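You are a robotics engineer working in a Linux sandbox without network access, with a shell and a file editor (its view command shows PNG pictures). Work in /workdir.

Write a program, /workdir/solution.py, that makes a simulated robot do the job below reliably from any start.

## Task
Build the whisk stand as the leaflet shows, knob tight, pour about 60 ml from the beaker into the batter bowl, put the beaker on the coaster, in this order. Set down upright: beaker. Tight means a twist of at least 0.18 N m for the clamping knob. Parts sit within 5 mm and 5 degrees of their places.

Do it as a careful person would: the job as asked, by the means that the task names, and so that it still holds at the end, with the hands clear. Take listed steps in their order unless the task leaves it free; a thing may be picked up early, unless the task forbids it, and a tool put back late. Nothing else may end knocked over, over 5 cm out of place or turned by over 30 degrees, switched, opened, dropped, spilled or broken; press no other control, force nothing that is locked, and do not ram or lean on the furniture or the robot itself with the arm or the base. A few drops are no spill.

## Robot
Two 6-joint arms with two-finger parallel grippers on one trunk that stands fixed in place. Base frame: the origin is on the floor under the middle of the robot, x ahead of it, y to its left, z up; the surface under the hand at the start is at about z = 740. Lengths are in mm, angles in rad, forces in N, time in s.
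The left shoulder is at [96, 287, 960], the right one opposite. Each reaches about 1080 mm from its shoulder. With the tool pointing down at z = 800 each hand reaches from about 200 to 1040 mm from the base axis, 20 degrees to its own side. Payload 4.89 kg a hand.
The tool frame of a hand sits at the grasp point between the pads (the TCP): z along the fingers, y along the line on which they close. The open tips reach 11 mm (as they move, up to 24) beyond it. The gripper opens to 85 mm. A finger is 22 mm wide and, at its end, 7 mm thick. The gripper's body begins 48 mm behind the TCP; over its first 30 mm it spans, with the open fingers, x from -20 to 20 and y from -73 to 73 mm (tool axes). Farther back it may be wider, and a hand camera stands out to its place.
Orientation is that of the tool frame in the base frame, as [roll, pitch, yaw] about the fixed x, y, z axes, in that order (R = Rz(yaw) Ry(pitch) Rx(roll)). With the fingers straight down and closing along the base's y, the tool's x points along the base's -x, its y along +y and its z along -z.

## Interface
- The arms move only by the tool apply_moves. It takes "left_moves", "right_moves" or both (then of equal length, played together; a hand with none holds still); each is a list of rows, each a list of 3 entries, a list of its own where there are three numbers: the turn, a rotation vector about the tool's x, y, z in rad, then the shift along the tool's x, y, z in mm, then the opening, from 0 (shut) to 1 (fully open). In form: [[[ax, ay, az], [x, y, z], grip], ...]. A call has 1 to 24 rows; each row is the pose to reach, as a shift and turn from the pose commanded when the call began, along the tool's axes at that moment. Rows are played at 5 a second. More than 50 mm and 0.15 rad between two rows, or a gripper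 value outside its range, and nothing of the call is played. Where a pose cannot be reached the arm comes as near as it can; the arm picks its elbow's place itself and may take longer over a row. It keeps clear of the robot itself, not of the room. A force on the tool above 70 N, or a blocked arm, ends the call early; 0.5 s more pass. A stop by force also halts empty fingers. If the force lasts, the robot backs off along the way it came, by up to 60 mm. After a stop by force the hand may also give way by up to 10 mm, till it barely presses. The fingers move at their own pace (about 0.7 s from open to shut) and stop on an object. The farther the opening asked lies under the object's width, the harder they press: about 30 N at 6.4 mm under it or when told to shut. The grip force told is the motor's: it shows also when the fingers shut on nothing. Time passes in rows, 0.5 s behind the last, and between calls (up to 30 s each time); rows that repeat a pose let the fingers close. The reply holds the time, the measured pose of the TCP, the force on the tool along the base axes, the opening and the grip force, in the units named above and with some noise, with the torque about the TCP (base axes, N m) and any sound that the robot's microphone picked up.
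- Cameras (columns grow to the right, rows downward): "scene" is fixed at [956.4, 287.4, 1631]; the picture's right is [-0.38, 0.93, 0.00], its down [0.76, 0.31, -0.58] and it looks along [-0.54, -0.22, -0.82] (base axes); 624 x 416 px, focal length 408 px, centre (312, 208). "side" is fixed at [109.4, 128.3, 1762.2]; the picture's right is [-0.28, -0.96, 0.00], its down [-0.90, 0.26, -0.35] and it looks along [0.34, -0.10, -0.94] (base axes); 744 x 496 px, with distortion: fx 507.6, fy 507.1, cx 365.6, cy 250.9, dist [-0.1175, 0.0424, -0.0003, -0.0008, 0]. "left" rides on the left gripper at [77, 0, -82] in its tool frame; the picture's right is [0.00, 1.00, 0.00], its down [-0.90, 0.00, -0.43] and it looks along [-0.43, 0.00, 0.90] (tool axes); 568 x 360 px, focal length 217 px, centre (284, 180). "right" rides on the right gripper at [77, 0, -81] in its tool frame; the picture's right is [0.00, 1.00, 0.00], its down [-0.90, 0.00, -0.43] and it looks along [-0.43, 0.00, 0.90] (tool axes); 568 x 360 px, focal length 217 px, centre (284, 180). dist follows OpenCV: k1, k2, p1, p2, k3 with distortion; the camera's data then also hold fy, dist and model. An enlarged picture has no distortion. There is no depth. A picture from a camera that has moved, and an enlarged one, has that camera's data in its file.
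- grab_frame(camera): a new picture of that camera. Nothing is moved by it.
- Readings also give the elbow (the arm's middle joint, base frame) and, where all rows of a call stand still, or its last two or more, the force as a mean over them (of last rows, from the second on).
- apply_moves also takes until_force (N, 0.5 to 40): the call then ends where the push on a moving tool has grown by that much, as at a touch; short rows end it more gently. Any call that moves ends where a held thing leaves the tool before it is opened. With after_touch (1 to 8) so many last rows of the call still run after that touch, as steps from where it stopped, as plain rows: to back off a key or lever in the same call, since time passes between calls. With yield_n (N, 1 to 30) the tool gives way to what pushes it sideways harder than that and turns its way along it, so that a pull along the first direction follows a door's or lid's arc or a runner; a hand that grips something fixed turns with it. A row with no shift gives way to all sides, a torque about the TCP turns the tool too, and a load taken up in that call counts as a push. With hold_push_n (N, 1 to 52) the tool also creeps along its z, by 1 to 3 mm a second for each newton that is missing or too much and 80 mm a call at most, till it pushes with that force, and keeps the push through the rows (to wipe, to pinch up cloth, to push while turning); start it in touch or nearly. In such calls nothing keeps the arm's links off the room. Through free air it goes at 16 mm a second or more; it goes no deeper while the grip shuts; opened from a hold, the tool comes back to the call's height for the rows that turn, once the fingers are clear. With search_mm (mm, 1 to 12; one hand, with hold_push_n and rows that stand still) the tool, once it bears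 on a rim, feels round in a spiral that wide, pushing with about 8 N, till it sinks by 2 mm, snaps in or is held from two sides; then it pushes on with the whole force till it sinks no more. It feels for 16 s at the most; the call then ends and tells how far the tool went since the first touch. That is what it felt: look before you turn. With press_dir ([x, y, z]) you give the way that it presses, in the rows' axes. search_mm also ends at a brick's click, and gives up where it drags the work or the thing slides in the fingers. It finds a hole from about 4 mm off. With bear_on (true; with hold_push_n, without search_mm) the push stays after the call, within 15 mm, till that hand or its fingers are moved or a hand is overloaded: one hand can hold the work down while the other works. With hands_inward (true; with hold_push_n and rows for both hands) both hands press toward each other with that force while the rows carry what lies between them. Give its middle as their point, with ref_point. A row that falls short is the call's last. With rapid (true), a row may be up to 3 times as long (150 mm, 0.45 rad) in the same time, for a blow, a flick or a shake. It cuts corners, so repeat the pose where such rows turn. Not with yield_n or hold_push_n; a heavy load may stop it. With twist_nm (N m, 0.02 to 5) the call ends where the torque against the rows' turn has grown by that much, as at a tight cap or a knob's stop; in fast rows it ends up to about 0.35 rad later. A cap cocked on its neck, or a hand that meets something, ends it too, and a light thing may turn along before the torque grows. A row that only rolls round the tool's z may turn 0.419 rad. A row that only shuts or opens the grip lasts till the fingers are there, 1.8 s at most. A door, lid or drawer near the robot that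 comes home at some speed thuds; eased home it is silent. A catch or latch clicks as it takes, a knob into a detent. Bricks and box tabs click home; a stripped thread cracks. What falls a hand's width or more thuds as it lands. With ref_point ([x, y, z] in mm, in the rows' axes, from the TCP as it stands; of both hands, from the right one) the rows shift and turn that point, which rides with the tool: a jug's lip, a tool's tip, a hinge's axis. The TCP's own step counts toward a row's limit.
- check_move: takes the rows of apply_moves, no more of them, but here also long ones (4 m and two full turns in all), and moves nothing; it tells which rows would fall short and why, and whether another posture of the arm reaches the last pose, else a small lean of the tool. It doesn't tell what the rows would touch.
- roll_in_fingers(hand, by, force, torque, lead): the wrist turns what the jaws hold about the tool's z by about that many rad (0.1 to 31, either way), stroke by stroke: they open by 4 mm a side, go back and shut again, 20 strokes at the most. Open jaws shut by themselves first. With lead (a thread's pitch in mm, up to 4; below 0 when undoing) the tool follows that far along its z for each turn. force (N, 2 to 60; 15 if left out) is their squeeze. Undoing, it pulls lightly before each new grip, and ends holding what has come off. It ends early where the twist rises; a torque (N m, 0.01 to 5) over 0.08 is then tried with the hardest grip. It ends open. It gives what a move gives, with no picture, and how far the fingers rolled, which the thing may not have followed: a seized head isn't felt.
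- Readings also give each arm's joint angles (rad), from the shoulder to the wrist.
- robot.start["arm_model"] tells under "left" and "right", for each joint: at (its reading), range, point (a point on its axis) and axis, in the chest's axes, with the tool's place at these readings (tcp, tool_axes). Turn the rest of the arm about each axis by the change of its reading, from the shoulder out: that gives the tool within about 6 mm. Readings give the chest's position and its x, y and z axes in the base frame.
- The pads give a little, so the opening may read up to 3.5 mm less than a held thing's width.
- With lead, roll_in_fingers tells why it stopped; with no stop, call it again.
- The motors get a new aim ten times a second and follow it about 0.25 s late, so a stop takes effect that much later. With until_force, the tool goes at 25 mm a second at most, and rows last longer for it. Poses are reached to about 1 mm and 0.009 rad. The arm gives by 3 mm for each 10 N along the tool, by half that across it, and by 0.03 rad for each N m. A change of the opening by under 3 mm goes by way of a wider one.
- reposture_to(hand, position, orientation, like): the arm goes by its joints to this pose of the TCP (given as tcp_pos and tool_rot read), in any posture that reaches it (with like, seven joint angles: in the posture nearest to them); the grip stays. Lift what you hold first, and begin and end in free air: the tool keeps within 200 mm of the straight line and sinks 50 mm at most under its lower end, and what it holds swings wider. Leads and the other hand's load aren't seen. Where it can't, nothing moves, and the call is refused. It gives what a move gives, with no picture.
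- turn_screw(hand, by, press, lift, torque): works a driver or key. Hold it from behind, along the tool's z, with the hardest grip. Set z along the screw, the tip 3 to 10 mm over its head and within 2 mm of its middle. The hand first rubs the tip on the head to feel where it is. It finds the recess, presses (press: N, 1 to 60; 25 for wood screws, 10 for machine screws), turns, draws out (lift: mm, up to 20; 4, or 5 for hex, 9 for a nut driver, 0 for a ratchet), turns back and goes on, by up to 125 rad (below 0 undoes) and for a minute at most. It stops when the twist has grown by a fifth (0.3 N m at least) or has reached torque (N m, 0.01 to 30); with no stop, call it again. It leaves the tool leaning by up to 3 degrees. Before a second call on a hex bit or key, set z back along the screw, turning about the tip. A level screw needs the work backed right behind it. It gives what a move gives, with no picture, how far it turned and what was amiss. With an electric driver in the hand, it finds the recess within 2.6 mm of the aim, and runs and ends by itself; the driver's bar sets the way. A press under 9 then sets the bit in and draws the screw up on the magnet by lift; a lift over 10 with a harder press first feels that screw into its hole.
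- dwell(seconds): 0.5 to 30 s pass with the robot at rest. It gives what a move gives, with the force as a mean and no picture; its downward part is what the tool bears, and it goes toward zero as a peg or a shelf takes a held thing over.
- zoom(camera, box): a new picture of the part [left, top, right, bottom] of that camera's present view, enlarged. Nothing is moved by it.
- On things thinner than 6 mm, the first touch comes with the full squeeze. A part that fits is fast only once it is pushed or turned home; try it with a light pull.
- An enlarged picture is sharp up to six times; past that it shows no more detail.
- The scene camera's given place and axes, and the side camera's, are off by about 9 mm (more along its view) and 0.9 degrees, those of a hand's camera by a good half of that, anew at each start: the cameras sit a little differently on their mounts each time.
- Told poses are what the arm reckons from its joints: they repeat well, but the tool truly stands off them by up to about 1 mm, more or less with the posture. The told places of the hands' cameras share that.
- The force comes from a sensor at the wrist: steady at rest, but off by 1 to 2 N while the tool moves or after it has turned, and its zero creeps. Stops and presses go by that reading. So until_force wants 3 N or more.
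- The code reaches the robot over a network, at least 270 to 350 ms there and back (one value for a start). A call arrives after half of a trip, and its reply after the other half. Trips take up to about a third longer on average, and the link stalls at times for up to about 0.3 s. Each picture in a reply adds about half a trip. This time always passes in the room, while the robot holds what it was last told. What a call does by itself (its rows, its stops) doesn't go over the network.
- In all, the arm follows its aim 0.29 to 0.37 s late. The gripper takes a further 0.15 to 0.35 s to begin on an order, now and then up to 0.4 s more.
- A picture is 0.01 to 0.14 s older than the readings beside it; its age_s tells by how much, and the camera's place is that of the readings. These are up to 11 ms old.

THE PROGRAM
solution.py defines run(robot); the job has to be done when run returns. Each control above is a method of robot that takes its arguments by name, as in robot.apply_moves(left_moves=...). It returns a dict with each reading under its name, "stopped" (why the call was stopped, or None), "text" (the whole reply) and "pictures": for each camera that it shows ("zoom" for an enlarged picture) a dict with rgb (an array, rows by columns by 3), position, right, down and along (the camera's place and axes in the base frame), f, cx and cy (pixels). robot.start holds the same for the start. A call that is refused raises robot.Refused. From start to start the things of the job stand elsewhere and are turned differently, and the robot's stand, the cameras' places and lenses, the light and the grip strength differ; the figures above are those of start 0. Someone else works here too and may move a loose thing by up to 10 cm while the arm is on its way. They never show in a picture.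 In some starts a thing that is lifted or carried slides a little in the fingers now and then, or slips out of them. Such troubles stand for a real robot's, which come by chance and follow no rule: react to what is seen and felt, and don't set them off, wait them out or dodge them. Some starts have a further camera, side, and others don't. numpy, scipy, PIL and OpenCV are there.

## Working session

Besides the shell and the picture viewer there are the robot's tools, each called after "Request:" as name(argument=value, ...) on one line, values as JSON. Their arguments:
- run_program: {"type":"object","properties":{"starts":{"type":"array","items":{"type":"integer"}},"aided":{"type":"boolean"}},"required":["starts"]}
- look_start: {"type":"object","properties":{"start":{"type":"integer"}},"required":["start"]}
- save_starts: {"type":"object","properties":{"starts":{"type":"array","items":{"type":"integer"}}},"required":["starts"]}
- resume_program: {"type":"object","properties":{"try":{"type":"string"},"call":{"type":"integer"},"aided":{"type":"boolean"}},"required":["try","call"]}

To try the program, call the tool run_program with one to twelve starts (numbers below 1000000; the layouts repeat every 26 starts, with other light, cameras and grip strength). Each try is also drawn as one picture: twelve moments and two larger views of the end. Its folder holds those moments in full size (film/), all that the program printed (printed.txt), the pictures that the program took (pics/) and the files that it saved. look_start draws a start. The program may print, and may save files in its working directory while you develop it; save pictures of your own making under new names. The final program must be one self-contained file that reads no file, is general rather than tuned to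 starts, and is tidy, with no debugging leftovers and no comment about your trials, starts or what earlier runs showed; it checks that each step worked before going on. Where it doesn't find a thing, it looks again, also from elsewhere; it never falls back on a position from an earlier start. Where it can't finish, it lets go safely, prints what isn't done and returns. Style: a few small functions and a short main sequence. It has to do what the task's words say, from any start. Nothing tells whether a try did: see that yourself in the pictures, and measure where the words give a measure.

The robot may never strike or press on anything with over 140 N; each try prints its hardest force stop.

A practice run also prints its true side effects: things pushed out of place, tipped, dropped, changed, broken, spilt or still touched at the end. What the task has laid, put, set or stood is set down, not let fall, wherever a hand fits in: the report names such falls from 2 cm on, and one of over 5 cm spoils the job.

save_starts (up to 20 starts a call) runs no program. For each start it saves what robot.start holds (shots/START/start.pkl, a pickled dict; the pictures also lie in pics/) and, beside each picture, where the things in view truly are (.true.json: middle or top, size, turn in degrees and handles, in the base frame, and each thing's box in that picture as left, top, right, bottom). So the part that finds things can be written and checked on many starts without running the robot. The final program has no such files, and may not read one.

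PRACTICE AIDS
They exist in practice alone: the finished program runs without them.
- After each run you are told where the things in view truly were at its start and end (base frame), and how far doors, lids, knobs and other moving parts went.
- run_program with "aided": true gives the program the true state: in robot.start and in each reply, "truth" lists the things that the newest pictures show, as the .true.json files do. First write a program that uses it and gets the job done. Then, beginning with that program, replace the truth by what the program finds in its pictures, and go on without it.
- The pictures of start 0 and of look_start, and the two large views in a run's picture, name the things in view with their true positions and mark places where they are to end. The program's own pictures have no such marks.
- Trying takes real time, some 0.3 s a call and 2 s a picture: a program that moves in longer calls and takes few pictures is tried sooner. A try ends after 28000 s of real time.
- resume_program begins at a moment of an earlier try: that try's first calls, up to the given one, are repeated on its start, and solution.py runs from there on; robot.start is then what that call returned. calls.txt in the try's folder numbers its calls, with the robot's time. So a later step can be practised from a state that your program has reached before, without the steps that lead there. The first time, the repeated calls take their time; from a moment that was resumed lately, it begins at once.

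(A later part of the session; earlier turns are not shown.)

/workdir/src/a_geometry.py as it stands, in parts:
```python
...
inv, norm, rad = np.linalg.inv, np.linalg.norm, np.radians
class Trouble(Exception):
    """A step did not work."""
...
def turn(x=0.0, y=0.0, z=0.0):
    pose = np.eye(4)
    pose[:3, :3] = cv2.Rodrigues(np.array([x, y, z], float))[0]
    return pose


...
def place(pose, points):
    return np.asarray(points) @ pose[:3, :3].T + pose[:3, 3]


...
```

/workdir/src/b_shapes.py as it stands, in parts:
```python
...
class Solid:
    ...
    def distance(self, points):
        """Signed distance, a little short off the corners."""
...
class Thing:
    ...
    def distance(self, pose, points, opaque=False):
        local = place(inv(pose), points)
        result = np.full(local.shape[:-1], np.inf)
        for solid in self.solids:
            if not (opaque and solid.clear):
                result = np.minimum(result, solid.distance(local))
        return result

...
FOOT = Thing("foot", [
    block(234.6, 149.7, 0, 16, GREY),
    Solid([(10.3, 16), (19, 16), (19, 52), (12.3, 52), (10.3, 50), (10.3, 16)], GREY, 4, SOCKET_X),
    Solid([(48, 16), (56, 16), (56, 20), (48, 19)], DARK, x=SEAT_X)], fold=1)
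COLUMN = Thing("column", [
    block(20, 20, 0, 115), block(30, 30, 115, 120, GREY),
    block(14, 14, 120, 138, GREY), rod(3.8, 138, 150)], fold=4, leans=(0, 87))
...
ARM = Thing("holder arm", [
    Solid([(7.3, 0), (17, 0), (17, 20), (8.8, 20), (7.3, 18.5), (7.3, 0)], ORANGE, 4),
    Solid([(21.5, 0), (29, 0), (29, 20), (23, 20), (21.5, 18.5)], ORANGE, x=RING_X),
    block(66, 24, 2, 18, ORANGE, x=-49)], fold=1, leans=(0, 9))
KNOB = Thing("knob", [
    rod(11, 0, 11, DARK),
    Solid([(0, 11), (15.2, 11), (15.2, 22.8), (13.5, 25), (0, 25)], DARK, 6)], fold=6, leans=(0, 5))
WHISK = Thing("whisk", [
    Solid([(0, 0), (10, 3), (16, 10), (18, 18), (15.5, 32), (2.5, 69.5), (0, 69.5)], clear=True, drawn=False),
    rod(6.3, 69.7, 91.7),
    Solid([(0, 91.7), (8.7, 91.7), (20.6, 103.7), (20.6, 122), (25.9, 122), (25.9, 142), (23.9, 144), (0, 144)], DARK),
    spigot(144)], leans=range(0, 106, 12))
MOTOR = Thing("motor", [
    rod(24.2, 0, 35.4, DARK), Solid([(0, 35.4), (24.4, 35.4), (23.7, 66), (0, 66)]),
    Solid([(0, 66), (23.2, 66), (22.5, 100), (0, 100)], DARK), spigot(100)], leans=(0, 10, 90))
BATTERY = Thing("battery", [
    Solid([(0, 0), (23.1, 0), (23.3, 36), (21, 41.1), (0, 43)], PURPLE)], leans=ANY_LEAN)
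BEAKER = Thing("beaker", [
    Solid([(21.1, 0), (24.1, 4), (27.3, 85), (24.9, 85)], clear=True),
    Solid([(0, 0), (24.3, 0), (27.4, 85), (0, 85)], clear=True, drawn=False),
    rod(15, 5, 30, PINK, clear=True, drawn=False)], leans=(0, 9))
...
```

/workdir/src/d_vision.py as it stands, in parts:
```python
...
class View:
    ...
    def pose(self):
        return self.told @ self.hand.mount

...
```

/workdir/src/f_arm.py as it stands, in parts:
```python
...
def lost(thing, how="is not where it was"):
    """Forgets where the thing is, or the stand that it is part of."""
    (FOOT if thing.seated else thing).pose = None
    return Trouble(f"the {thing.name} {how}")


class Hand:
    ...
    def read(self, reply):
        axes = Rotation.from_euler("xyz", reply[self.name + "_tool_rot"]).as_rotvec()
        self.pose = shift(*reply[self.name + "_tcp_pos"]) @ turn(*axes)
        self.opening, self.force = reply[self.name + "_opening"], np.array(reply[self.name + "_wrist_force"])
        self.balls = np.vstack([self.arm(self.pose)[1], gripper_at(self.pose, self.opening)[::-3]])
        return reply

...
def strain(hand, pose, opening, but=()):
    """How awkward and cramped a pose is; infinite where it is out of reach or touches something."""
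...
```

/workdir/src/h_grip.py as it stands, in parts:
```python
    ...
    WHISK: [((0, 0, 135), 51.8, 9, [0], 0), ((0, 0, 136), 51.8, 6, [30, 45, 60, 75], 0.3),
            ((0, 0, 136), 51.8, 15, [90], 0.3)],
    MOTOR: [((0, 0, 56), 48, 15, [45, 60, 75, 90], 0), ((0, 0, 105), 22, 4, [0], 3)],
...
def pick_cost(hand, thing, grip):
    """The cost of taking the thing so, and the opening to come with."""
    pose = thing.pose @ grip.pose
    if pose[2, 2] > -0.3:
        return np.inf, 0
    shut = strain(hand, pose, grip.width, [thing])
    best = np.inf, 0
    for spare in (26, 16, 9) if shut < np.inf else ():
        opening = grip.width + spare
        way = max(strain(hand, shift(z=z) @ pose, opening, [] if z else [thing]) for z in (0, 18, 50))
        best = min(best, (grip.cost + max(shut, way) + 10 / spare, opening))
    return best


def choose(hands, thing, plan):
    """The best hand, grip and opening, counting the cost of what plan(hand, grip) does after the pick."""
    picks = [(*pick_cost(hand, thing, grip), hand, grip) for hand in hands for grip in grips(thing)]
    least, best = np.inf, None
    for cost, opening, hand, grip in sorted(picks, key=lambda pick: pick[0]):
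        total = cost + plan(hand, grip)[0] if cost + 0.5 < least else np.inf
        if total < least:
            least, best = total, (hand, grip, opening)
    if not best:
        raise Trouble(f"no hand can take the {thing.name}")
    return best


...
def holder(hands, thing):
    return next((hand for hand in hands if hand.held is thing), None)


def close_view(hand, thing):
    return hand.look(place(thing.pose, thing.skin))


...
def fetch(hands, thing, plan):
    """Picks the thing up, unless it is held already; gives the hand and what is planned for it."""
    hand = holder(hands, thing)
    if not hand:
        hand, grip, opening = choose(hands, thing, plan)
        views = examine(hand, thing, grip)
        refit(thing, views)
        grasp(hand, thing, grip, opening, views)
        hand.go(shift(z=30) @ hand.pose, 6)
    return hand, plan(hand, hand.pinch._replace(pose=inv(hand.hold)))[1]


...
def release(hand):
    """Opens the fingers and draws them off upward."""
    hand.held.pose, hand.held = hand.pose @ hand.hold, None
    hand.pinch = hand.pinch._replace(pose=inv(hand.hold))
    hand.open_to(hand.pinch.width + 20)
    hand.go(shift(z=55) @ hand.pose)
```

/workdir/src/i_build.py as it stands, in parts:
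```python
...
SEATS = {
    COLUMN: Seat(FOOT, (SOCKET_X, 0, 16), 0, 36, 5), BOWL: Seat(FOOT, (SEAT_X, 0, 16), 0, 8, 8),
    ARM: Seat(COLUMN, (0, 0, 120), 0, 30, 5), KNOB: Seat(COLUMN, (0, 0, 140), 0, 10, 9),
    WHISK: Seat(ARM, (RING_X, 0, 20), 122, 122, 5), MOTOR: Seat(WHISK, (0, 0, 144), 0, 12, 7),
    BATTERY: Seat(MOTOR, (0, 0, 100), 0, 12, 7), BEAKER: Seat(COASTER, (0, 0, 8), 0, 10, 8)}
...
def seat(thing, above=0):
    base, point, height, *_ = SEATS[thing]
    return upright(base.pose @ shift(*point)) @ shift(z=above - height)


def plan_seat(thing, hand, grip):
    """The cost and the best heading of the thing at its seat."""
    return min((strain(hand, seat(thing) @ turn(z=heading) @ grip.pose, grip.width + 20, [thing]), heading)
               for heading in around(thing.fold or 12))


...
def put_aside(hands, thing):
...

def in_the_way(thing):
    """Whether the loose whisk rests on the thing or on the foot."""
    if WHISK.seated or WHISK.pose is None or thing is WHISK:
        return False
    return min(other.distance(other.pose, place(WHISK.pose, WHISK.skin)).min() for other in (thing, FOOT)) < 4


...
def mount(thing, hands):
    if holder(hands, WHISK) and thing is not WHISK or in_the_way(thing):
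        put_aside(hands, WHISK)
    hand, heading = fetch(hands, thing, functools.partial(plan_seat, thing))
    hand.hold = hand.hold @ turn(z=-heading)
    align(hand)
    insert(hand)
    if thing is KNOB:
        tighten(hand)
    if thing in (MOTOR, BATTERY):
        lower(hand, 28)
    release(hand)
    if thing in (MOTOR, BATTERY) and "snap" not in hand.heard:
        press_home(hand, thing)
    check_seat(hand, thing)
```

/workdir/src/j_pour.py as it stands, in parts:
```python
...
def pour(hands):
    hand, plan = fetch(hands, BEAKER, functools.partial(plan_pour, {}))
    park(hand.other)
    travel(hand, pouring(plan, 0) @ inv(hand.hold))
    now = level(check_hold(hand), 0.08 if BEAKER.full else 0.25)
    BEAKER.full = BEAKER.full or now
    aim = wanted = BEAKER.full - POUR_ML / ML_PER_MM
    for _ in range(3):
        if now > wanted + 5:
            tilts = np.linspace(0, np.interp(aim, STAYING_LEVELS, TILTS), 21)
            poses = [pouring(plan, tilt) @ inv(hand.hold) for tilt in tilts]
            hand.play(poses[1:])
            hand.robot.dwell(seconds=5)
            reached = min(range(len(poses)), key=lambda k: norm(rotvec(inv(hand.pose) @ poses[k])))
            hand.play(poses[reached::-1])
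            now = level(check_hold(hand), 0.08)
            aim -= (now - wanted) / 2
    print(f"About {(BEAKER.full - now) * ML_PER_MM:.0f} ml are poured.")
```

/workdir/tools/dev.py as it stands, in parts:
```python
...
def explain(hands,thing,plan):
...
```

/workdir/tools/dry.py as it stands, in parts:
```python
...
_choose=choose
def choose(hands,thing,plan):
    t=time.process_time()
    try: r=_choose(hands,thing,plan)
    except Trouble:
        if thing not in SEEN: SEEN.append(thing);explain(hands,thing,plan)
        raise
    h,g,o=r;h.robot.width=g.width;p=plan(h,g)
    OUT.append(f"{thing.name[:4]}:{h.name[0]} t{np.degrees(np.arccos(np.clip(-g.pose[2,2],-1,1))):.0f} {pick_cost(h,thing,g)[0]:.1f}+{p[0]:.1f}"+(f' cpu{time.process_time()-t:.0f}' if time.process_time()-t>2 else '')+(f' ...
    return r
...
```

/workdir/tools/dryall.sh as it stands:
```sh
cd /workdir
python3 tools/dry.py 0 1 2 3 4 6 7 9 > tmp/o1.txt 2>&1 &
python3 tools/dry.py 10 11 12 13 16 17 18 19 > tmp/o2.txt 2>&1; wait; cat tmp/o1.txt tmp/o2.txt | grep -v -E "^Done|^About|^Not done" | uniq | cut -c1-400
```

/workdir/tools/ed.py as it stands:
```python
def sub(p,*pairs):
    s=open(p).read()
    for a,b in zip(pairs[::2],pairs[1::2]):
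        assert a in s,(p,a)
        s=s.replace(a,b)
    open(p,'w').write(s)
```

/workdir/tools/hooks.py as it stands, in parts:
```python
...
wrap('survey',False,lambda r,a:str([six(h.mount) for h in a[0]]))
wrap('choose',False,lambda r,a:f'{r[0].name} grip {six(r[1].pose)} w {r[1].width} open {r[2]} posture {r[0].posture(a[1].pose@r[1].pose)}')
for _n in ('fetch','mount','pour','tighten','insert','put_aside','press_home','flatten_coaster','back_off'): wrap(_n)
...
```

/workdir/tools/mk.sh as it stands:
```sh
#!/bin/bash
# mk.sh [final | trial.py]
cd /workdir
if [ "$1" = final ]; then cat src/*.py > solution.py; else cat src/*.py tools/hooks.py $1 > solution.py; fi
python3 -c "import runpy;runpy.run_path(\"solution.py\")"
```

View /workdir/tmp/a.png

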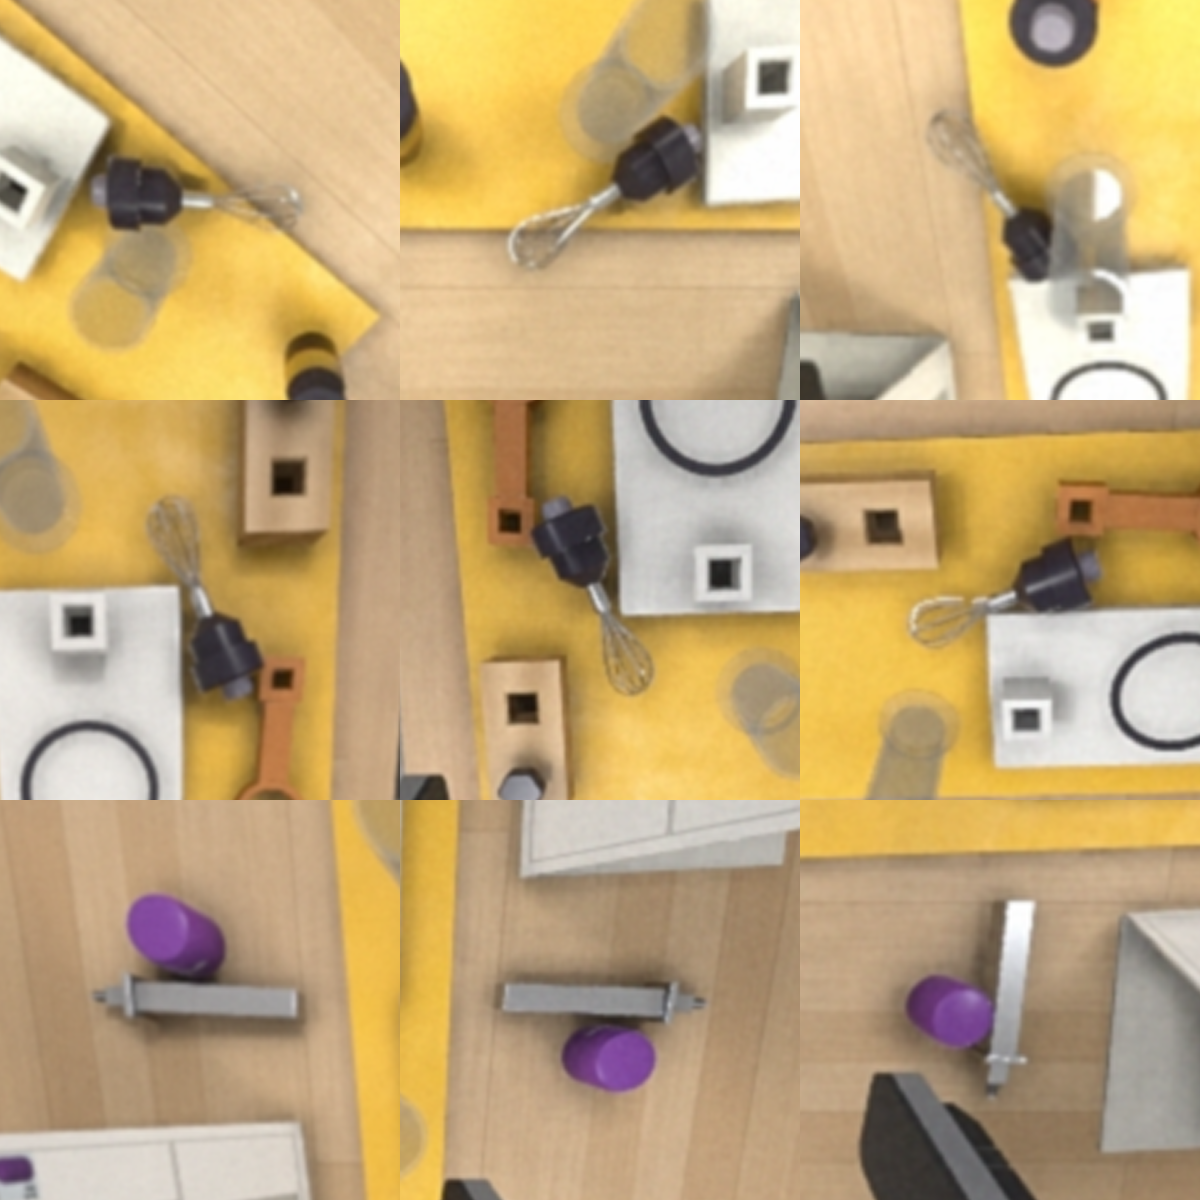

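```bash
cd /workdir && cat tools/ed.py && cat > tmp/p.py <<'E'
exec(open('tools/ed.py').read())
sub('src/h_grip.py','''            ((0, 0, 136), 51.8, 15, [90], 0.3)],''','''            ((0, 0, 136), 51.8, 15, [90], 0.3), ((0, 0, 79), 12.6, 8, [90], 3)],''',
'''    if not best:
        raise Trouble(f"no hand can take the {thing.name}")
    return best
''','''    return best
''',
'''        hand, grip, opening = choose(hands, thing, plan)
''','''        choice = choose(hands, thing, plan)
        if not choice:
            raise lost(thing, "cannot be taken")
        hand, grip, opening = choice
''',
'''    return hand, plan(hand, hand.pinch._replace(pose=inv(hand.hold)))[1]''','''    return hand, plan(hand, present_grip(hand))[1]''',
'''def close_view(''','''def present_grip(hand):
    return hand.pinch._replace(pose=inv(hand.hold))


def close_view(''',
'''    hand.held.pose, hand.held = hand.pose @ hand.hold, None
    hand.pinch = hand.pinch._replace(pose=inv(hand.hold))
''','''    hand.held.pose, hand.held, hand.pinch = hand.pose @ hand.hold, None, present_grip(hand)
''')
sub('src/i_build.py','''    return min((strain(hand, seat(thing) @ turn(z=heading) @ grip.pose''','''    if grip.pose[2, 3] < SEATS[thing].height:
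        return np.inf, 0
    return min((strain(hand, seat(thing) @ turn(z=heading) @ grip.pose''',
'''def in_the_way(thing):
    """Whether the loose whisk rests on the thing or on the foot."""
    if WHISK.seated or WHISK.pose is None or thing is WHISK:
        return False
    return min(other.distance(other.pose, place(WHISK.pose, WHISK.skin)).min() for other in (thing, FOOT)) < 4
''','''def apart(a, b):
    return a.distance(a.pose, place(b.pose, b.skin)).min()


def make_room(hands, thing, plan):
    """Puts aside what is held in vain, a whisk that rests on the work, and what keeps the hands from the thing."""
    for hand in hands:
        if hand.held and (hand.held is not thing or plan(hand, present_grip(hand))[0] == np.inf):
            put_aside(hands, hand.held)
    loose = [part for part in (COLUMN, ARM, KNOB, WHISK, MOTOR, BATTERY) if part.pose is not None and not part.seated]
    if WHISK in loose and thing is not WHISK and min(apart(thing, WHISK), apart(FOOT, WHISK)) < 4:
        put_aside(hands, WHISK)
    for part in sorted(loose, key=functools.partial(apart, thing)):
        if holder(hands, thing) or apart(thing, part) > 80 or choose(hands, thing, plan):
            break
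        if choose(hands, part, functools.partial(plan_aside, part)):
            put_aside(hands, part)
''',
'''    if holder(hands, WHISK) and thing is not WHISK or in_the_way(thing):
        put_aside(hands, WHISK)
    hand, heading = fetch(hands, thing, functools.partial(plan_seat, thing))
''','''    plan = functools.partial(plan_seat, thing)
    make_room(hands, thing, plan)
    hand, heading = fetch(hands, thing, plan)
''')
sub('src/j_pour.py','''    hand, plan = fetch(hands, BEAKER, functools.partial(plan_pour, {}))
''','''    planner = functools.partial(plan_pour, {})
    make_room(hands, BEAKER, planner)
    hand, plan = fetch(hands, BEAKER, planner)
''')
sub('tools/dry.py','''    try: r=_choose(hands,thing,plan)
    except Trouble:
        if thing not in SEEN: SEEN.append(thing);explain(hands,thing,plan)
        raise
''','''    r=_choose(hands,thing,plan)
    if not r:
        if thing not in SEEN and 'X' in os.environ: SEEN.append(thing);explain(hands,thing,plan)
        OUT.append(f'NO {thing.name}');return r
''')
sub('tools/hooks.py',"lambda r,a:f'{r[0].name} grip","lambda r,a:r and f'{r[0].name} grip")
E
python3 tmp/p.py; bash tools/dryall.sh
```

```text
def sub(p,*pairs):
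    s=open(p).read()
    for a,b in zip(pairs[::2],pairs[1::2]):
        assert a in s,(p,a)
        s=s.replace(a,b)
    open(p,'w').write(s)
0 110 spots 324s cpu 22 colu:l t0 0.9+0.4 | colu:l t0 0.9+0.4 | bowl:l t10 1.1+0.4 | hold:r t0 1.6+0.5 | hold:r t0 1.6+0.5 | knob:l t0 1.1+0.6 | knob:l t0 1.1+0.6 | whis:l t75 3.9+1.6 | whis:l t75 3.9+1.6 | moto:r t45 1.3+0.7 | moto:r t45 1.3+0.7 | batt:r t0 1.4+0.4 | batt:r t0 1.4+0.4 | beak:r t52 1.6+2.4 cpu9 [ 30. -60.  65.]
1 130 spots 380s cpu 21 colu:l t0 0.9+0.4 | colu:l t0 0.9+0.4 | bowl:r t10 1.1+0.4 | hold:l t0 2.6+0.6 | hold:l t0 2.6+0.6 | knob:l t0 1.3+0.6 | knob:l t0 1.3+0.6 | NO whisk | whis:r t90 4.7+0.5 | whis:r t90 4.7+0.5 | whis:r t45 1.6+1.0 | moto:r t45 1.2+0.7 | moto:r t45 1.2+0.7 | batt:l t25 1.5+0.6 | batt:l t25 1.5+0.6 | beak:l t52 1.6+2.5 cpu8 [ 30.  40. -65.]
2 105 spots 368s cpu 20 colu:l t0 1.2+0.4 | colu:l t0 1.2+0.4 | bowl:l t10 1.1+0.4 | hold:l t0 1.9+0.5 | hold:l t0 1.9+0.5 | whis:r t75 1.4+0.5 | knob:l t0 1.3+0.6 | knob:l t0 1.3+0.6 | whis:r t30 1.8+0.7 | whis:r t30 1.8+0.7 | moto:r t45 1.3+0.7 | moto:r t45 1.3+0.7 | batt:r t0 1.4+0.4 | batt:r t0 1.4+0.4 | beak:l t52 1.7+2.7 cpu7 [  0.  60. -55.]
3 96 spots 352s cpu 22 colu:r t0 0.9+0.4 | colu:r t0 0.9+0.4 | bowl:l t10 1.1+0.4 | hold:l t0 1.7+0.5 | hold:l t0 1.7+0.5 | knob:l t0 2.1+0.6 | knob:l t0 2.1+0.6 | whis:r t0 1.0+0.6 | whis:r t0 1.0+0.6 | moto:r t45 1.2+0.7 | moto:r t45 1.2+0.7 | batt:r t25 1.5+0.6 | batt:r t25 1.5+0.6 | beak:l t52 1.5+2.6 cpu8 [ 15. -60.  55.]
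4 77 spots 363s cpu 22 colu:r t0 0.9+0.4 | colu:r t0 0.9+0.4 | bowl:l t10 1.1+0.4 | hold:r t0 1.7+0.6 | hold:r t0 1.7+0.6 | knob:l t0 1.1+0.6 | knob:l t0 1.1+0.6 | whis:r t75 1.4+2.0 | whis:r t75 1.4+2.0 | moto:l t45 1.3+0.7 | moto:l t45 1.3+0.7 | batt:r t25 1.2+0.6 | batt:r t25 1.2+0.6 | beak:r t52 2.0+2.6 cpu5 [-30.  40. -65.]
6 100 spots 328s cpu 24 colu:r t45 2.1+0.7 | colu:r t45 2.1+0.7 | bowl:l t10 1.1+0.4 | hold:l t0 2.4+0.5 | hold:l t0 2.4+0.5 | knob:l t0 1.8+0.6 | knob:l t0 1.8+0.6 | whis:l t0 1.2+0.6 cpu3 | whis:l t0 1.2+0.6 cpu3 | moto:r t45 1.7+0.7 | moto:r t45 1.7+0.7 | batt:r t25 2.2+0.6 | batt:r t25 2.2+0.6 | beak:l t52 1.5+2.5 cpu10 [ 30.  40. -65.]
7 84 spots 343s cpu 20 colu:r t0 0.9+0.4 | colu:r t0 0.9+0.4 | bowl:l t10 1.1+0.4 | hold:r t20 3.0+0.4 | hold:r t20 3.0+0.4 | knob:l t0 1.2+0.6 | knob:l t0 1.2+0.6 | whis:r t45 1.6+1.0 | whis:r t45 1.6+1.0 | moto:r t45 1.7+0.7 | moto:r t45 1.7+0.7 | batt:r t0 1.2+0.4 | batt:r t0 1.2+0.4 | beak:r t52 1.5+2.3 cpu8 [ 30. -60.  65.]
9 87 spots 412s cpu 24 whis:r t90 6.4+0.5 | NO column | NO column | NO column | batt:r t0 1.1+0.5 | batt:r t0 1.1+0.5 | colu:r t75 3.6+4.3 | bowl:l t10 1.1+0.4 | hold:r t0 1.7+0.5 | hold:r t0 1.7+0.5 | knob:l t0 1.1+0.6 | knob:l t0 1.1+0.6 | whis:r t45 1.7+1.0 | whis:r t45 1.7+1.0 | moto:r t45 1.6+0.7 | moto:r t45 1.6+0.7 | batt:r t0 1.1+0.4 | batt:r t0 1.1+0.4 | beak:r t52 1.4+2.4 cpu8 [ 30. -60.
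10 70 spots 330s cpu 23 colu:l t0 0.9+0.4 | colu:l t0 0.9+0.4 | bowl:l t10 1.1+0.4 | hold:l t20 3.2+0.6 | hold:l t20 3.2+0.6 | knob:l t0 1.3+0.6 | knob:l t0 1.3+0.6 | whis:r t45 1.5+0.9 | whis:r t45 1.5+0.9 | moto:r t45 1.3+0.7 | moto:r t45 1.3+0.7 | batt:l t0 1.4+0.4 | batt:l t0 1.4+0.4 | beak:r t52 1.7+2.3 cpu10 [-15. -40.  65.]
11 113 spots 343s cpu 18 colu:l t0 1.0+0.4 | colu:l t0 1.0+0.4 | bowl:l t10 1.1+0.4 | hold:r t0 1.9+0.5 | hold:r t0 1.9+0.5 | knob:r t0 2.5+0.6 | knob:r t0 2.5+0.6 | whis:r t45 1.6+1.1 | whis:r t45 1.6+1.1 | moto:r t45 1.4+0.7 | moto:r t45 1.4+0.7 | batt:l t25 1.4+0.6 | batt:l t25 1.4+0.6 | beak:l t52 1.7+2.6 cpu5 [ 30.  40. -65.]
12 70 spots 374s cpu 23 colu:l t0 0.9+0.4 | colu:l t0 0.9+0.4 | bowl:l t10 1.1+0.4 | hold:r t0 2.5+0.5 | hold:r t0 2.5+0.5 | knob:l t0 1.1+0.6 | knob:l t0 1.1+0.6 | whis:r t60 1.5+1.4 | whis:r t60 1.5+1.4 | moto:r t45 1.2+0.7 | moto:r t45 1.2+0.7 | batt:l t0 1.1+0.4 | batt:l t0 1.1+0.4 | beak:r t52 1.4+2.3 cpu8 [ 30. -60.  65.]
13 115 spots 379s cpu 21 colu:r t45 2.4+0.7 | colu:r t45 2.4+0.7 | bowl:l t10 1.1+0.4 | whis:l t75 1.3+0.5 | hold:l t0 1.7+0.5 | hold:l t0 1.7+0.5 | knob:r t0 2.6+0.6 | knob:r t0 2.6+0.6 | whis:r t60 1.4+1.3 | whis:r t60 1.4+1.3 | moto:r t45 1.2+0.7 | moto:r t45 1.2+0.7 | batt:l t25 1.4+0.6 | batt:l t25 1.4+0.6 | beak:l t52 1.7+2.7 cpu4 [  0.  60. -55.]
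16 134 spots 390s cpu 28 whis:r t45 1.4+0.7 cpu6 | colu:r t0 1.0+0.4 | colu:r t0 1.0+0.4 | bowl:l t10 1.1+0.4 | hold:r t0 1.7+0.5 | hold:r t0 1.7+0.5 | knob:l t0 1.1+0.6 | knob:l t0 1.1+0.6 | whis:r t30 1.8+0.7 | whis:r t30 1.8+0.7 | moto:r t75 1.3+1.1 | moto:r t75 1.3+1.1 | batt:r t0 1.2+0.5 | batt:r t0 1.2+0.5 | beak:l t52 1.5+2.4 cpu8 [ 30.  40. -65.]
17 103 spots 375s cpu 23 whis:l t75 2.8+0.5 | colu:l t0 1.0+0.4 | colu:l t0 1.0+0.4 | bowl:r t10 1.0+0.4 | hold:r t0 1.9+0.5 | hold:r t0 1.9+0.5 | knob:l t0 1.1+0.6 | knob:l t0 1.1+0.6 | whis:l t45 1.6+0.9 | whis:l t45 1.6+0.9 | moto:r t45 1.2+0.7 | moto:r t45 1.2+0.7 | batt:r t0 1.2+0.4 | batt:r t0 1.2+0.4 | beak:r t52 1.4+2.3 cpu8 [ 15. -60.  65.]
18 62 spots 342s cpu 22 colu:r t0 1.0+0.4 | colu:r t0 1.0+0.4 | bowl:r t10 1.1+0.4 | hold:l t0 1.7+0.5 | hold:l t0 1.7+0.5 | knob:l t0 1.1+0.6 | knob:l t0 1.1+0.6 | whis:r t60 1.5+1.3 | whis:r t60 1.5+1.3 | moto:r t45 1.4+0.7 | moto:r t45 1.4+0.7 | batt:r t25 1.1+0.6 | batt:r t25 1.1+0.6 | beak:r t52 1.5+2.3 cpu8 [  0. -40.  65.]
19 86 spots 337s cpu 21 colu:r t60 1.7+1.2 | colu:r t60 1.7+1.2 | bowl:r t10 1.1+0.4 | hold:l t0 1.8+0.5 | hold:l t0 1.8+0.5 | knob:r t0 2.3+0.6 | knob:r t0 2.3+0.6 | whis:r t30 2.2+0.7 | whis:r t30 2.2+0.7 | moto:r t45 1.7+0.8 | moto:r t45 1.7+0.8 | batt:r t0 1.2+0.4 | batt:r t0 1.2+0.4 | beak:r t52 1.5+2.6 cpu10 [ 15. -60.  55.]
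```

```bash
cd /workdir && tools/mk.sh
```

```text
(no output)
```

Request:
run_program(starts=[1,2,5,14], aided=true)

```text
start 1: the program ran to its end; ended at 859 s after 280 calls; force stops 0; side effects: none; picture: runs/024_start1/film.png
truly, at the start (base frame, mm): whisk stand foot middle [533.0, -29.0, 774.0], turned -86.0 degrees; steel column middle [391.0, -118.0, 823.0], turned -115.0 degrees; batter bowl middle [548.0, 210.0, 786.0], turned -128.0 degrees; holder arm middle [305.0, -81.0, 757.0], turned 106.0 degrees; geared whisk middle [613.0, -222.0, 768.0], turned 24.0 degrees; clamping knob middle [375.0, -242.0, 797.0], turned -122.0 degrees; blender motor middle [563.0, -379.0, 804.0], turned -55.0 degrees; battery pack middle [385.0, -372.0, 770.0], turned 28.0 degrees; beaker middle [318.0, 271.0, 791.0], turned -137.0 degrees; coaster middle [323.0, 134.0, 752.0], turned 46.0 degrees; whisk holder middle [546.0, -215.0, 813.0], turned -90.0 degrees; whisk stand leaflet middle [785.0, 151.0, 873.0], turned -93.0 degrees; column rest middle [361.0, -240.0, 766.0], turned -90.0 degrees
truly, at the end (base frame, mm): whisk stand foot middle [533.0, -28.0, 774.0], turned -86.0 degrees; steel column middle [539.0, -114.0, 839.0], turned -86.0 degrees; batter bowl middle [535.0, 12.0, 802.0], turned 173.0 degrees; holder arm middle [535.0, -54.0, 892.0], turned -87.0 degrees; geared whisk middle [533.0, -6.0, 857.0], turned -169.0 degrees; clamping knob middle [538.0, -113.0, 916.0], turned -172.0 degrees; blender motor middle [532.0, -4.0, 980.0], turned -17.0 degrees; battery pack middle [532.0, -3.0, 1045.0], turned -108.0 degrees; beaker middle [321.0, 132.0, 799.0], turned -169.0 degrees; coaster middle [323.0,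 134.0, 753.0], turned 46.0 degrees
About 63 ml are poured.
Done.

start 2: the program ran to its end; ended at 905 s after 281 calls; force stops 0; side effects: none; picture: runs/024_start2/film.png
truly, at the start (base frame, mm): whisk stand foot middle [463.0, 57.0, 774.0], turned -89.0 degrees; steel column middle [405.0, -302.0, 823.0], turned 23.0 degrees; batter bowl middle [476.0, 314.0, 786.0], turned -89.0 degrees; holder arm middle [293.0, 8.0, 758.0], turned -84.0 degrees; geared whisk middle [303.0, -171.0, 815.0], turned 25.0 degrees; clamping knob middle [318.0, -187.0, 797.0], turned -89.0 degrees; blender motor middle [430.0, -230.0, 804.0], turned -137.0 degrees; battery pack middle [584.0, -114.0, 770.0], turned 17.0 degrees; beaker middle [350.0, 307.0, 791.0], turned 81.0 degrees; coaster middle [298.0, 209.0, 752.0], turned -90.0 degrees; whisk holder middle [502.0, -125.0, 813.0], turned -89.0 degrees; yellow backdrop board middle [423.0, 58.0, 744.0], turned -89.0 degrees; column rest middle [318.0, -155.0, 766.0], turned -89.0 degrees; whisk stand leaflet middle [726.0, 183.0, 873.0], turned -94.0 degrees
truly, at the end (base frame, mm): whisk stand foot middle [467.0, 58.0, 774.0], turned -91.0 degrees; steel column middle [466.0, -29.0, 839.0], turned 89.0 degrees; batter bowl middle [469.0, 95.0, 802.0], turned -89.0 degrees; holder arm middle [468.0, 32.0, 892.0], turned -92.0 degrees; geared whisk middle [460.0, 83.0, 897.0], turned -145.0 degrees; clamping knob middle [466.0, -28.0, 916.0], turned -177.0 degrees; blender motor middle [739.0, -347.0, 796.0], turned -42.0 degrees; battery pack middle [584.0, -114.0, 770.0], turned 17.0 degrees; beaker middle [349.0, 307.0, 791.0], turned 81.0 degrees; coaster middle [298.0, 209.0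, 752.0], turned -90.0 degrees; tea towel middle [585.0, 547.0, 761.0], its own corners [[703.0, 566.0, 741.0], [576.0, 620.0, 741.0], [518.0, 479.0, 741.0], [544.0, 436.0, 740.0]], 22% lying open
Trouble: the motor does not go in.
Trouble: the whisk is not where it was.
Trouble: the whisk is not where it was.
Trouble: the motor slipped out.
Trouble: the whisk is not where it was.
Not done: fit the motor, fit the battery, lay the coaster flat, pour, put the beaker on the coaster

start 5: the program ran to its end; ended at 760 s after 239 calls; force stops 0; side effects: none; picture: runs/024_start5/film.png
truly, at the start (base frame, mm): whisk stand foot middle [711.0, 17.0, 774.0], turned -90.0 degrees; steel column middle [566.0, -340.0, 823.0], turned 116.0 degrees; batter bowl middle [731.0, 253.0, 786.0], turned -90.0 degrees; holder arm middle [566.0, 30.0, 758.0], turned -90.0 degrees; geared whisk middle [841.0, -352.0, 765.0], turned 8.0 degrees; clamping knob middle [561.0, -223.0, 797.0], turned -90.0 degrees; blender motor middle [657.0, -255.0, 804.0], turned 88.0 degrees; battery pack middle [674.0, -346.0, 769.0], turned 31.0 degrees; beaker middle [526.0, 324.0, 791.0], turned -79.0 degrees; coaster middle [537.0, 194.0, 752.0], turned -163.0 degrees; column rest middle [561.0, -190.0, 766.0], turned -90.0 degrees; whisk holder middle [746.0, -165.0, 813.0], turned -90.0 degrees; yellow backdrop board middle [671.0, 20.0, 744.0], turned -90.0 degrees
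truly, at the end (base frame, mm): whisk stand foot middle [711.0, 18.0, 774.0], turned -90.0 degrees; steel column middle [711.0, -69.0, 839.0], turned 0.0 degrees; batter bowl middle [712.0, 56.0, 802.0], turned -30.0 degrees; holder arm middle [712.0, -8.0, 892.0], turned -91.0 degrees; geared whisk middle [712.0, 40.0, 857.0], turned 156.0 degrees; clamping knob middle [711.0, -68.0, 916.0], turned -2.0 degrees; blender motor middle [712.0, 42.0, 980.0], turned -62.0 degrees; battery pack middle [712.0, 43.0, 1045.0], turned 97.0 degrees; beaker middle [541.0, 198.0, 799.0], turned -108.0 degrees; coaster middle [536.0, 194.0, 753.0], turned -163.0 degrees
About 58 ml are poured.
Done.

start 14: the program ran to its end; ended at 823 s after 259 calls; force stops 0; side effects: none; picture: runs/024_start14/film.png
truly, at the start (base frame, mm): whisk stand foot middle [511.0, 117.0, 775.0], turned -90.0 degrees; steel column middle [408.0, -336.0, 753.0], turned -91.0 degrees; batter bowl middle [531.0, 375.0, 787.0], turned -90.0 degrees; holder arm middle [329.0, 75.0, 758.0], turned -115.0 degrees; geared whisk middle [534.0, -104.0, 771.0], turned -133.0 degrees; clamping knob middle [376.0, -110.0, 797.0], turned -5.0 degrees; blender motor middle [447.0, -176.0, 804.0], turned -59.0 degrees; battery pack middle [647.0, -201.0, 766.0], turned 167.0 degrees; beaker middle [357.0, 448.0, 792.0], turned 150.0 degrees; coaster middle [338.0, 248.0, 753.0], turned 132.0 degrees; whisk holder middle [546.0, -65.0, 813.0], turned -90.0 degrees; tea towel middle [635.0, 597.0, 761.0], its own corners [[753.0, 616.0, 741.0], [626.0, 670.0, 741.0], [568.0, 529.0, 741.0], [595.0, 486.0, 740.0]], 22% lying open; column rest middle [361.0, -90.0, 766.0], turned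 -90.0 degrees; yellow backdrop board middle [471.0, 120.0, 745.0], turned -90.0 degrees; whisk stand leaflet middle [776.0, 250.0, 873.0], turned -82.0 degrees
truly, at the end (base frame, mm): whisk stand foot middle [511.0, 118.0, 774.0], turned -90.0 degrees; steel column middle [511.0, 31.0, 839.0], turned -90.0 degrees; batter bowl middle [512.0, 155.0, 802.0], turned -29.0 degrees; holder arm middle [512.0, 92.0, 892.0], turned -90.0 degrees; geared whisk middle [512.0, 140.0, 858.0], turned -14.0 degrees; clamping knob middle [511.0, 32.0, 916.0], turned 120.0 degrees; blender motor middle [512.0, 142.0, 980.0], turned -120.0 degrees; battery pack middle [512.0, 143.0, 1045.0], turned -153.0 degrees; beaker middle [338.0, 249.0, 799.0], turned 119.0 degrees; coaster middle [338.0, 248.0, 753.0], turned 132.0 degrees
About 59 ml are poured.
Done.
```

```bash
cd /workdir; ls runs/024_start1; cat runs/024_start1/printed.txt | tail; grep -n -A200 "mount \['knob" runs/024_start2/log.txt | cut -c1-260 | head -90
```

```text
calls.txt
film
film.png
log.txt
pics
printed.txt
solution.py
start.pkl
state
views
About 63 ml are poured.
Done.
191:>> mount ['knob'] cpu 6.7 
192->> choose ['whisk'] cpu 1.0 left grip [ -0.07  14.3  139.83  80.41 -80.02  61.7 ] w 51.8 open 77.8 posture [ -0.59 790.13  59.04  -0.21   0.02   0.07]
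193->> choose ['whisk'] cpu 0.9 left grip [ -0.07  14.3  139.83  80.41 -80.02  61.7 ] w 51.8 open 77.8 posture [ -0.59 790.13  59.04  -0.21   0.02   0.07]
194-#152 523s apply l n=15 g=85  p=[638.1, -223.3, 880.9] F=[0.7, -0.1, -1.8] M=[0.02, 0.08, -0.01] op=84.8 
195-#154 526s apply l n=9 g=85  p=[715.7, -83.7, 1042.2] F=[0.6, -0.3, -2.6] M=[0.01, 0.04, -0.02] op=84.8 
196-   fit whisk v[153, 155] like 0.60 moved [ 4.55  5.59 -1.87  0.56  1.07 -1.68] at [ 808.81 -223.43  757.97] err [-0.56 -0.81  1.41] tilt 86.0/86 yaw -121.5/53.0
197-#156 530s apply l n=9 g=78  p=[692.0, -151.7, 826.3] F=[0.6, -0.1, -2.0] M=[0.0, 0.07, 0.0] op=78.0 
198-   fit whisk v[153, 155, 157] like 0.61 moved [-0.01  0.    0.09  1.21 -0.87 -0.15] at [ 808.77 -223.49  758.21] err [-0.56 -0.81  1.49] tilt 86.1/86 yaw -121.6/53.0
199-#158 534s apply l n=4 g=78 {'until_force': 8} p=[690.5, -151.2, 782.3] F=[0.0, -0.4, 0.3] M=[0.07, -0.01, 0.01] op=78.0 
200-#159 537s apply l n=2 g=0  p=[690.4, -151.2, 782.3] F=[-0.1, -0.8, 0.4] M=[0.11, 0.0, 0.01] op=51.2 
201-#160 539s apply l n=7 g=0  p=[690.1, -151.0, 812.6] F=[-0.3, 0.2, -1.2] M=[-0.03, -0.03, -0.03] op=51.2 
202->> fetch ['whisk'] cpu 2.4 
203-#161 545s apply l n=24 g=0  p=[495.0, 100.3, 1103.1] F=[0.2, -0.7, -4.0] M=[-0.05, 0.5, -0.16] op=51.2 
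204-#162 548s apply l n=8 g=0  p=[475.7, 126.6, 1076.7] F=[0.2, -0.4, -5.4] M=[-0.27, 0.71, -0.12] op=51.2 
205-   fit whisk v[163] like 0.45 moved [ 0.01  0.09 -0.64  0.    0.08  0.01] at [464.13 118.71 936.84] err [5.01 1.87 0.84] tilt 0.2/4 yaw -89.5/65.0
206-   fit whisk v[163] like 0.72 moved [0.48 0.09 0.07 0.01 4.18 0.02] at [455.06 113.31 937.48] err [ 0.73 -0.67  1.28] tilt 4.1/4 yaw -89.5/65.0
207->> check_hold ['left'] cpu 0.5 whisk hold [-128.14    0.03   59.71 -107.9    62.33  -77.06] err [ 0.73 -0.67  1.28] tilt 4.1/4 yaw -89.5/65.0
208-   fit holder arm v[164] like 0.60 moved [-1.25 -2.22 -0.01 -0.02  0.01  0.08] at [463.44 -31.86 885.13] err [-0.25 -0.76  2.11] tilt 0.0/0 yaw -89.3/-88.0
209-#165 552s apply l n=4 g=0  p=[474.8, 84.1, 1070.7] F=[-0.6, -0.6, -5.8] M=[-0.28, 0.72, -0.13] op=51.2 
210-   fit whisk v[166] like 0.72 moved [-0.1   0.25 -0.29  0.    0.02  0.01] at [461.55  76.17 930.2 ] err [ 0.21 -0.63  2.2 ] tilt 0.5/1 yaw -89.2/65.0
211-   fit whisk v[166] like 0.73 moved [-0.18  0.25 -0.25  0.01 -0.01  0.02] at [461.62  76.17 930.12] err [ 0.23 -0.63  2.12] tilt 0.5/1 yaw -89.2/65.0
212->> check_hold ['left'] cpu 0.4 whisk hold [-128.22    0.25   59.47 -107.92   62.33  -77.03] err [ 0.21 -0.63  2.2 ] tilt 0.5/1 yaw -89.2/65.0
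213-#167 555s apply l n=4 g=0 {'until_force': 8} p=[474.1, 83.9, 1049.3] F=[0.4, 0.2, -0.8] M=[0.0, 0.0, 0.02] op=51.2 
214-#168 560s apply l n=24 g=0 {'until_force': 8} p=[474.1, 84.4, 980.9] F=[0.3, -0.7, -1.1] M=[0.02, 0.02, -0.1] op=51.2 
215-#169 566s apply l n=23 g=0 {'until_force': 8} p=[474.3, 84.0, 923.0] F=[0.4, 0.4, 0.8] M=[-0.01, 0.02, -0.09] op=50.8 stopped in row 22 (left hand): the force on the tool changed by as much as was asked; the commanded pose now lies on the row's line, as fa
216->> lower ['left'] cpu 0.0 -0.8
217->> insert ['left'] cpu 0.0 
218-#170 568s apply l n=2 g=72  p=[474.2, 83.9, 923.1] F=[-0.9, -0.2, 0.1] M=[0.03, -0.06, 0.03] op=72.5 
219-#171 570s apply l n=4 g=72  p=[474.1, 83.8, 977.8] F=[-0.9, -0.1, -0.1] M=[0.01, -0.04, 0.02] op=72.5 
220-#172 572s apply l n=7 g=85  p=[547.7, 34.4, 1036.5] F=[-0.8, 0.0, -0.8] M=[-0.07, 0.05, 0.02] op=85.2 
221-#174 576s apply l n=9 g=85  p=[465.7, 171.9, 996.6] F=[0.2, 0.0, 0.5] M=[0.05, -0.06, -0.04] op=85.2 
222-   fit whisk v[173, 175] like 0.57 moved [ 0.71  0.94 -1.25 -0.   -0.   -0.  ] at [462.91  77.28 781.85] err [-0.07  0.29  1.85] tilt 0.0/1 yaw -89.3/65.0
223->> check_seat ['left', 'whisk'] cpu 0.5 miss [ 0.71  0.94 -1.25]
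224->> mount ['whisk'] cpu 5.4 
225->> choose ['motor'] cpu 1.0 right grip [   3.51   -2.99   60.61  -47.13 -128.12  -19.52] w 48 open 74 posture [ -0.12 491.5   21.46   0.69   0.4   -0.44]
226->> choose ['motor'] cpu 1.1 right grip [   3.51   -2.99   60.61  -47.13 -128.12  -19.52] w 48 open 74 posture [ -0.12 491.5   21.46   0.69   0.4   -0.44]
227-#176 585s apply l n=24 g=85  p=[407.2, 599.7, 1148.8] F=[0.2, 1.3, 3.1] M=[-0.2, -0.1, 0.03] op=85.2 
228-#177 589s apply r n=18 g=85  p=[403.9, -313.2, 898.5] F=[-0.5, -1.7, -0.6] M=[0.17, -0.04, -0.18] op=85.2 
229-#179 592s apply r n=9 g=85  p=[506.3, -190.8, 937.4] F=[-0.6, -2.1, -0.7] M=[0.22, -0.04, -0.23] op=85.2 
230-   fit motor v[178, 180] like 0.58 moved [ 0.74  0.05 -0.26  0.17  0.05  0.  ] at [ 431.02 -230.84  748.88] err [ 0.98 -0.92  0.88] tilt 0.1/0 yaw -0.0/-137.0
231-#181 597s apply r n=8 g=74  p=[434.9, -233.9, 854.8] F=[-0.5, -1.3, -0.6] M=[0.11, -0.05, -0.14] op=74.5 
232-   fit motor v[178, 180, 182] like 0.68 moved [-0.07  0.06  0.01 -0.03 -0.04 -0.  ] at [ 430.99 -230.8   748.88] err [ 0.92 -0.86  0.88] tilt 0.1/0 yaw -0.0/-137.0
233-#183 601s apply r n=4 g=74 {'until_force': 8} p=[434.9, -233.7, 809.9] F=[-0.2, -0.7, 0.6] M=[0.03, -0.08, -0.08] op=74.5 
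234-#184 604s apply r n=2 g=0  p=[433.8, -234.1, 809.9] F=[0.5, -0.1, 0.9] M=[-0.09, -0.08, 0.03] op=48.5 
235-#185 606s apply r n=6 g=0  p=[433.9, -233.3, 839.3] F=[-0.2, -0.6, -3.0] M=[0.04, -0.03, -0.07] op=47.5 
236->> fetch ['motor'] cpu 2.8 
237-#186 611s apply r n=17 g=0  p=[552.3, -8.2, 1030.5] F=[0.8, 0.1, -3.5] M=[0.04, 0.12, 0.06] op=47.5 
238-   fit motor v[187] like 0.11 moved [-0.08  0.28 -0.14 -0.    0.07 -0.  ] at [548.22  -7.55 969.52] err [ 1.09 -0.39 26.52] tilt 0.2/1 yaw -89.3/-111.0
239-   fit motor v[187] like 0.11 moved [ 0.85  0.03 -0.37  0.01  0.81  0.01] at [546.97  -7.61 970.34] err [ 0.56 -0.54 27.34] tilt 0.7/1 yaw -89.3/-111.0
240->> check_hold ['right'] cpu 0.6 motor hold [-40.14   0.28  46.09 -90.18 108.35 -37.5 ] err [ 1.09 -0.39 26.52] tilt 0.2/1 yaw -89.3/-111.0
241-   fit whisk v[188] like 0.71 moved [ 1.26 -0.57 -0.23 -0.02 -0.    0.  ] at [464.17  76.67 781.62] err [ 1.19 -0.29  1.62] tilt 0.0/1 yaw -89.3/65.0
242-#189 615s apply r n=7 g=0  p=[468.1, 76.7, 1023.5] F=[1.5, -0.1, -3.6] M=[0.08, 0.16, 0.01] op=47.5 
243-   fit motor v[190] like 0.04 moved [-0.05 -0.01 -0.47 -0.    0.03 -0.  ] at [464.11  77.63 962.84] err [-0.77  0.46 28.83] tilt 0.3/1 yaw -89.2/-111.0
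244-   fit motor v[190] like 0.09 moved [ 0.75 -0.01 -0.16 -0.01  4.   -0.01] at [459.48  78.42 963.31] err [-1.57  0.6  29.17] tilt 4.2/1 yaw -89.2/-111.0
245->> check_hold ['right'] cpu 0.4 motor hold [-36.52   0.28  48.64 -92.6  111.25 -34.77] err [-1.57  0.6  29.17] tilt 4.2/1 yaw -89.2/-111.0
246-#191 618s apply r n=4 g=0 {'until_force': 8} p=[468.1, 75.5, 1014.4] F=[0.0, 0.6, -0.5] M=[0.0, -0.01, 0.01] op=47.5 heard: snap | stopped in row 3 (right hand): the force on the tool changed by as much as was asked; the commanded pose now lies on the row'
247-#192 619s apply r n=14 g=0 {'until_force': 8} p=[468.0, 75.8, 1014.3] F=[0.0, 0.0, -1.4] M=[-0.06, 0.0, 0.02] op=47.5 stopped in row 3 (right hand): the force on the tool changed by as much as was asked; the commanded pose now lies on the row's line, as fa
248->> lower ['right'] cpu 0.0 28.1
249-#193 637s apply r n=2 g=0 {'hold_push_n': 10, 'search_mm': 5, 'press_dir': [-0.67, -0.0, 0.74]} p=[471.2, 71.6, 1015.7] F=[0.3, 7.2, 6.2] M=[0.57, 0.05, 0.11] op=47.5 the right tool went since the first touch: [3.3, -4.4, 1.6]
250-#194 638s apply r n=14 g=0 {'until_force': 5} p=[471.5, 71.4, 1015.7] F=[-0.3, 2.1, 0.6] M=[0.2, -0.08, 0.0] op=47.5 stopped in row 3 (right hand): the force on the tool changed by as much as was asked; the commanded pose now lies on the row's line, as far
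251->> lower ['right'] cpu 0.0 29.5
252-!! insert the motor does not go in
253-!! mount the motor does not go in
254-#195 642s apply r n=4 g=0 {'until_force': 25} p=[471.0, 70.9, 1065.4] F=[-0.2, -0.2, -4.1] M=[0.02, 0.01, -0.03] op=47.5 
255->> back_off [] cpu 0.0 
256->> fetch ['motor'] cpu 0.0 
257-#196 644s apply r n=7 g=0  p=[551.7, -5.1, 1031.9] F=[-7.1, 12.6, 3.4] M=[1.11, -0.01, -0.33] op=54.5 
258-   fit motor v[197] like 0.06 moved [-0.03 -0.31 -0.04 -0.    0.02 -0.  ] at [547.22  -1.95 971.34] err [  8.35 -11.31  31.29] tilt 2.4/42 yaw -90.3/-124.0
259-   fit motor v[197] like 0.08 moved [-3.    0.03  0.43  0.02 -0.39  0.02] at [549.56  -1.99 969.02] err [ 10.3  -11.24  28.97] tilt 2.3/42 yaw -90.3/-124.0
260->> check_hold ['right'] cpu 0.4 motor hold [-39.81   0.28  48.82 -92.37 110.95 -35.01] err [ 10.3  -11.24  28.97] tilt 2.3/42 yaw -90.3/-124.0
261-   fit whisk v[198] like 0.08 moved [ 0.78 -1.83 -0.   -0.   -0.    0.01] at [464.95  74.84 781.61] err [-12.03  14.88 -45.39] tilt 0.0/42 yaw -89.3/39.0
262-!! mount the whisk is not where it was
263->> back_off [] cpu 0.0 
264-#199 652s apply r n=24 g=0  p=[387.0, -440.8, 1224.4] F=[-2.5, -0.9, -1.7] M=[-0.09, -0.34, -0.27] op=46.5 heard: pop
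265-#200 653s apply r n=3 g=0  p=[380.6, -440.4, 1210.0] F=[-2.4, -1.0, -0.6] M=[-0.2, -0.34, -0.28] op=46.5 
266-#201 659s apply l n=24 g=85  p=[384.2, 40.2, 1206.0] F=[0.7, 1.0, 3.6] M=[-0.15, 0.03, 0.02] op=85.2 
267-#202 660s apply l n=2 g=85  p=[384.3, 40.3, 1206.0] F=[0.9, 1.0, 3.6] M=[-0.15, 0.03, 0.01] op=85.2 
268-#204 665s apply l n=15 g=85  p=[519.8, 83.2, 1172.3] F=[1.4, 0.6, -0.6] M=[-0.1, 0.15, -0.05] op=85.2 
269-#206 669s apply l n=11 g=85  p=[656.0, 254.0, 1226.1] F=[2.3, -0.1, -0.4] M=[0.05, 0.31, 0.0] op=85.2 
270-#208 675s apply l n=23 g=85  p=[732.3, 330.7, 1202.4] F=[-0.6, -0.2, 2.6] M=[0.01, -0.27, 0.01] op=85.2 
271-#210 680s apply l n=20 g=85  p=[540.0, 409.1, 1214.2] F=[-2.4, 0.6, 5.6] M=[0.02, -0.56, 0.11] op=85.2 
272-#212 686s apply l n=19 g=85  p=[402.4, 285.0, 1177.9] F=[-0.3, 0.3, 3.9] M=[-0.12, -0.33, 0.01] op=85.2 
273->> find [] cpu 8.6 
274-      foot [466.82  56.67 747.31   0.    -0.   -90.61] 0.52 err [-0.18 -1.33 -0.69] tilt 0.0/0 yaw -90.6/-91.0
275->> fetch ['motor'] cpu 0.0 
276-#214 699s apply l n=15 g=85  p=[405.9, 600.3, 1149.4] F=[-0.4, 0.2, 3.0] M=[-0.03, -0.19, 0.03] op=85.2 
277-#215 705s apply r n=24 g=0  p=[557.2, -22.7, 1037.6] F=[-0.9, -0.3, -3.2] M=[0.04, -0.04, -0.03] op=46.5 
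278-#216 707s apply r n=3 g=0  p=[554.1, -7.7, 1032.4] F=[-0.3, -0.2, -3.1] M=[0.04, 0.0, -0.01] op=46.5 
279-   fit motor v[217] like 0.09 moved [ 0.14 -0.01  0.47 -0.   -0.07 -0.  ] at [551.39  -6.98 969.19] err [-2.73 -0.04 46.19] tilt 0.1/2 yaw -90.5/-114.0
280-   fit motor v[217] like 0.11 moved [ 0.85 -0.   -1.81 -0.   -0.92 -0.  ] at [553.2   -7.31 971.41] err [-1.75 -0.21 48.4 ] tilt 0.9/2 yaw -90.5/-114.0
```

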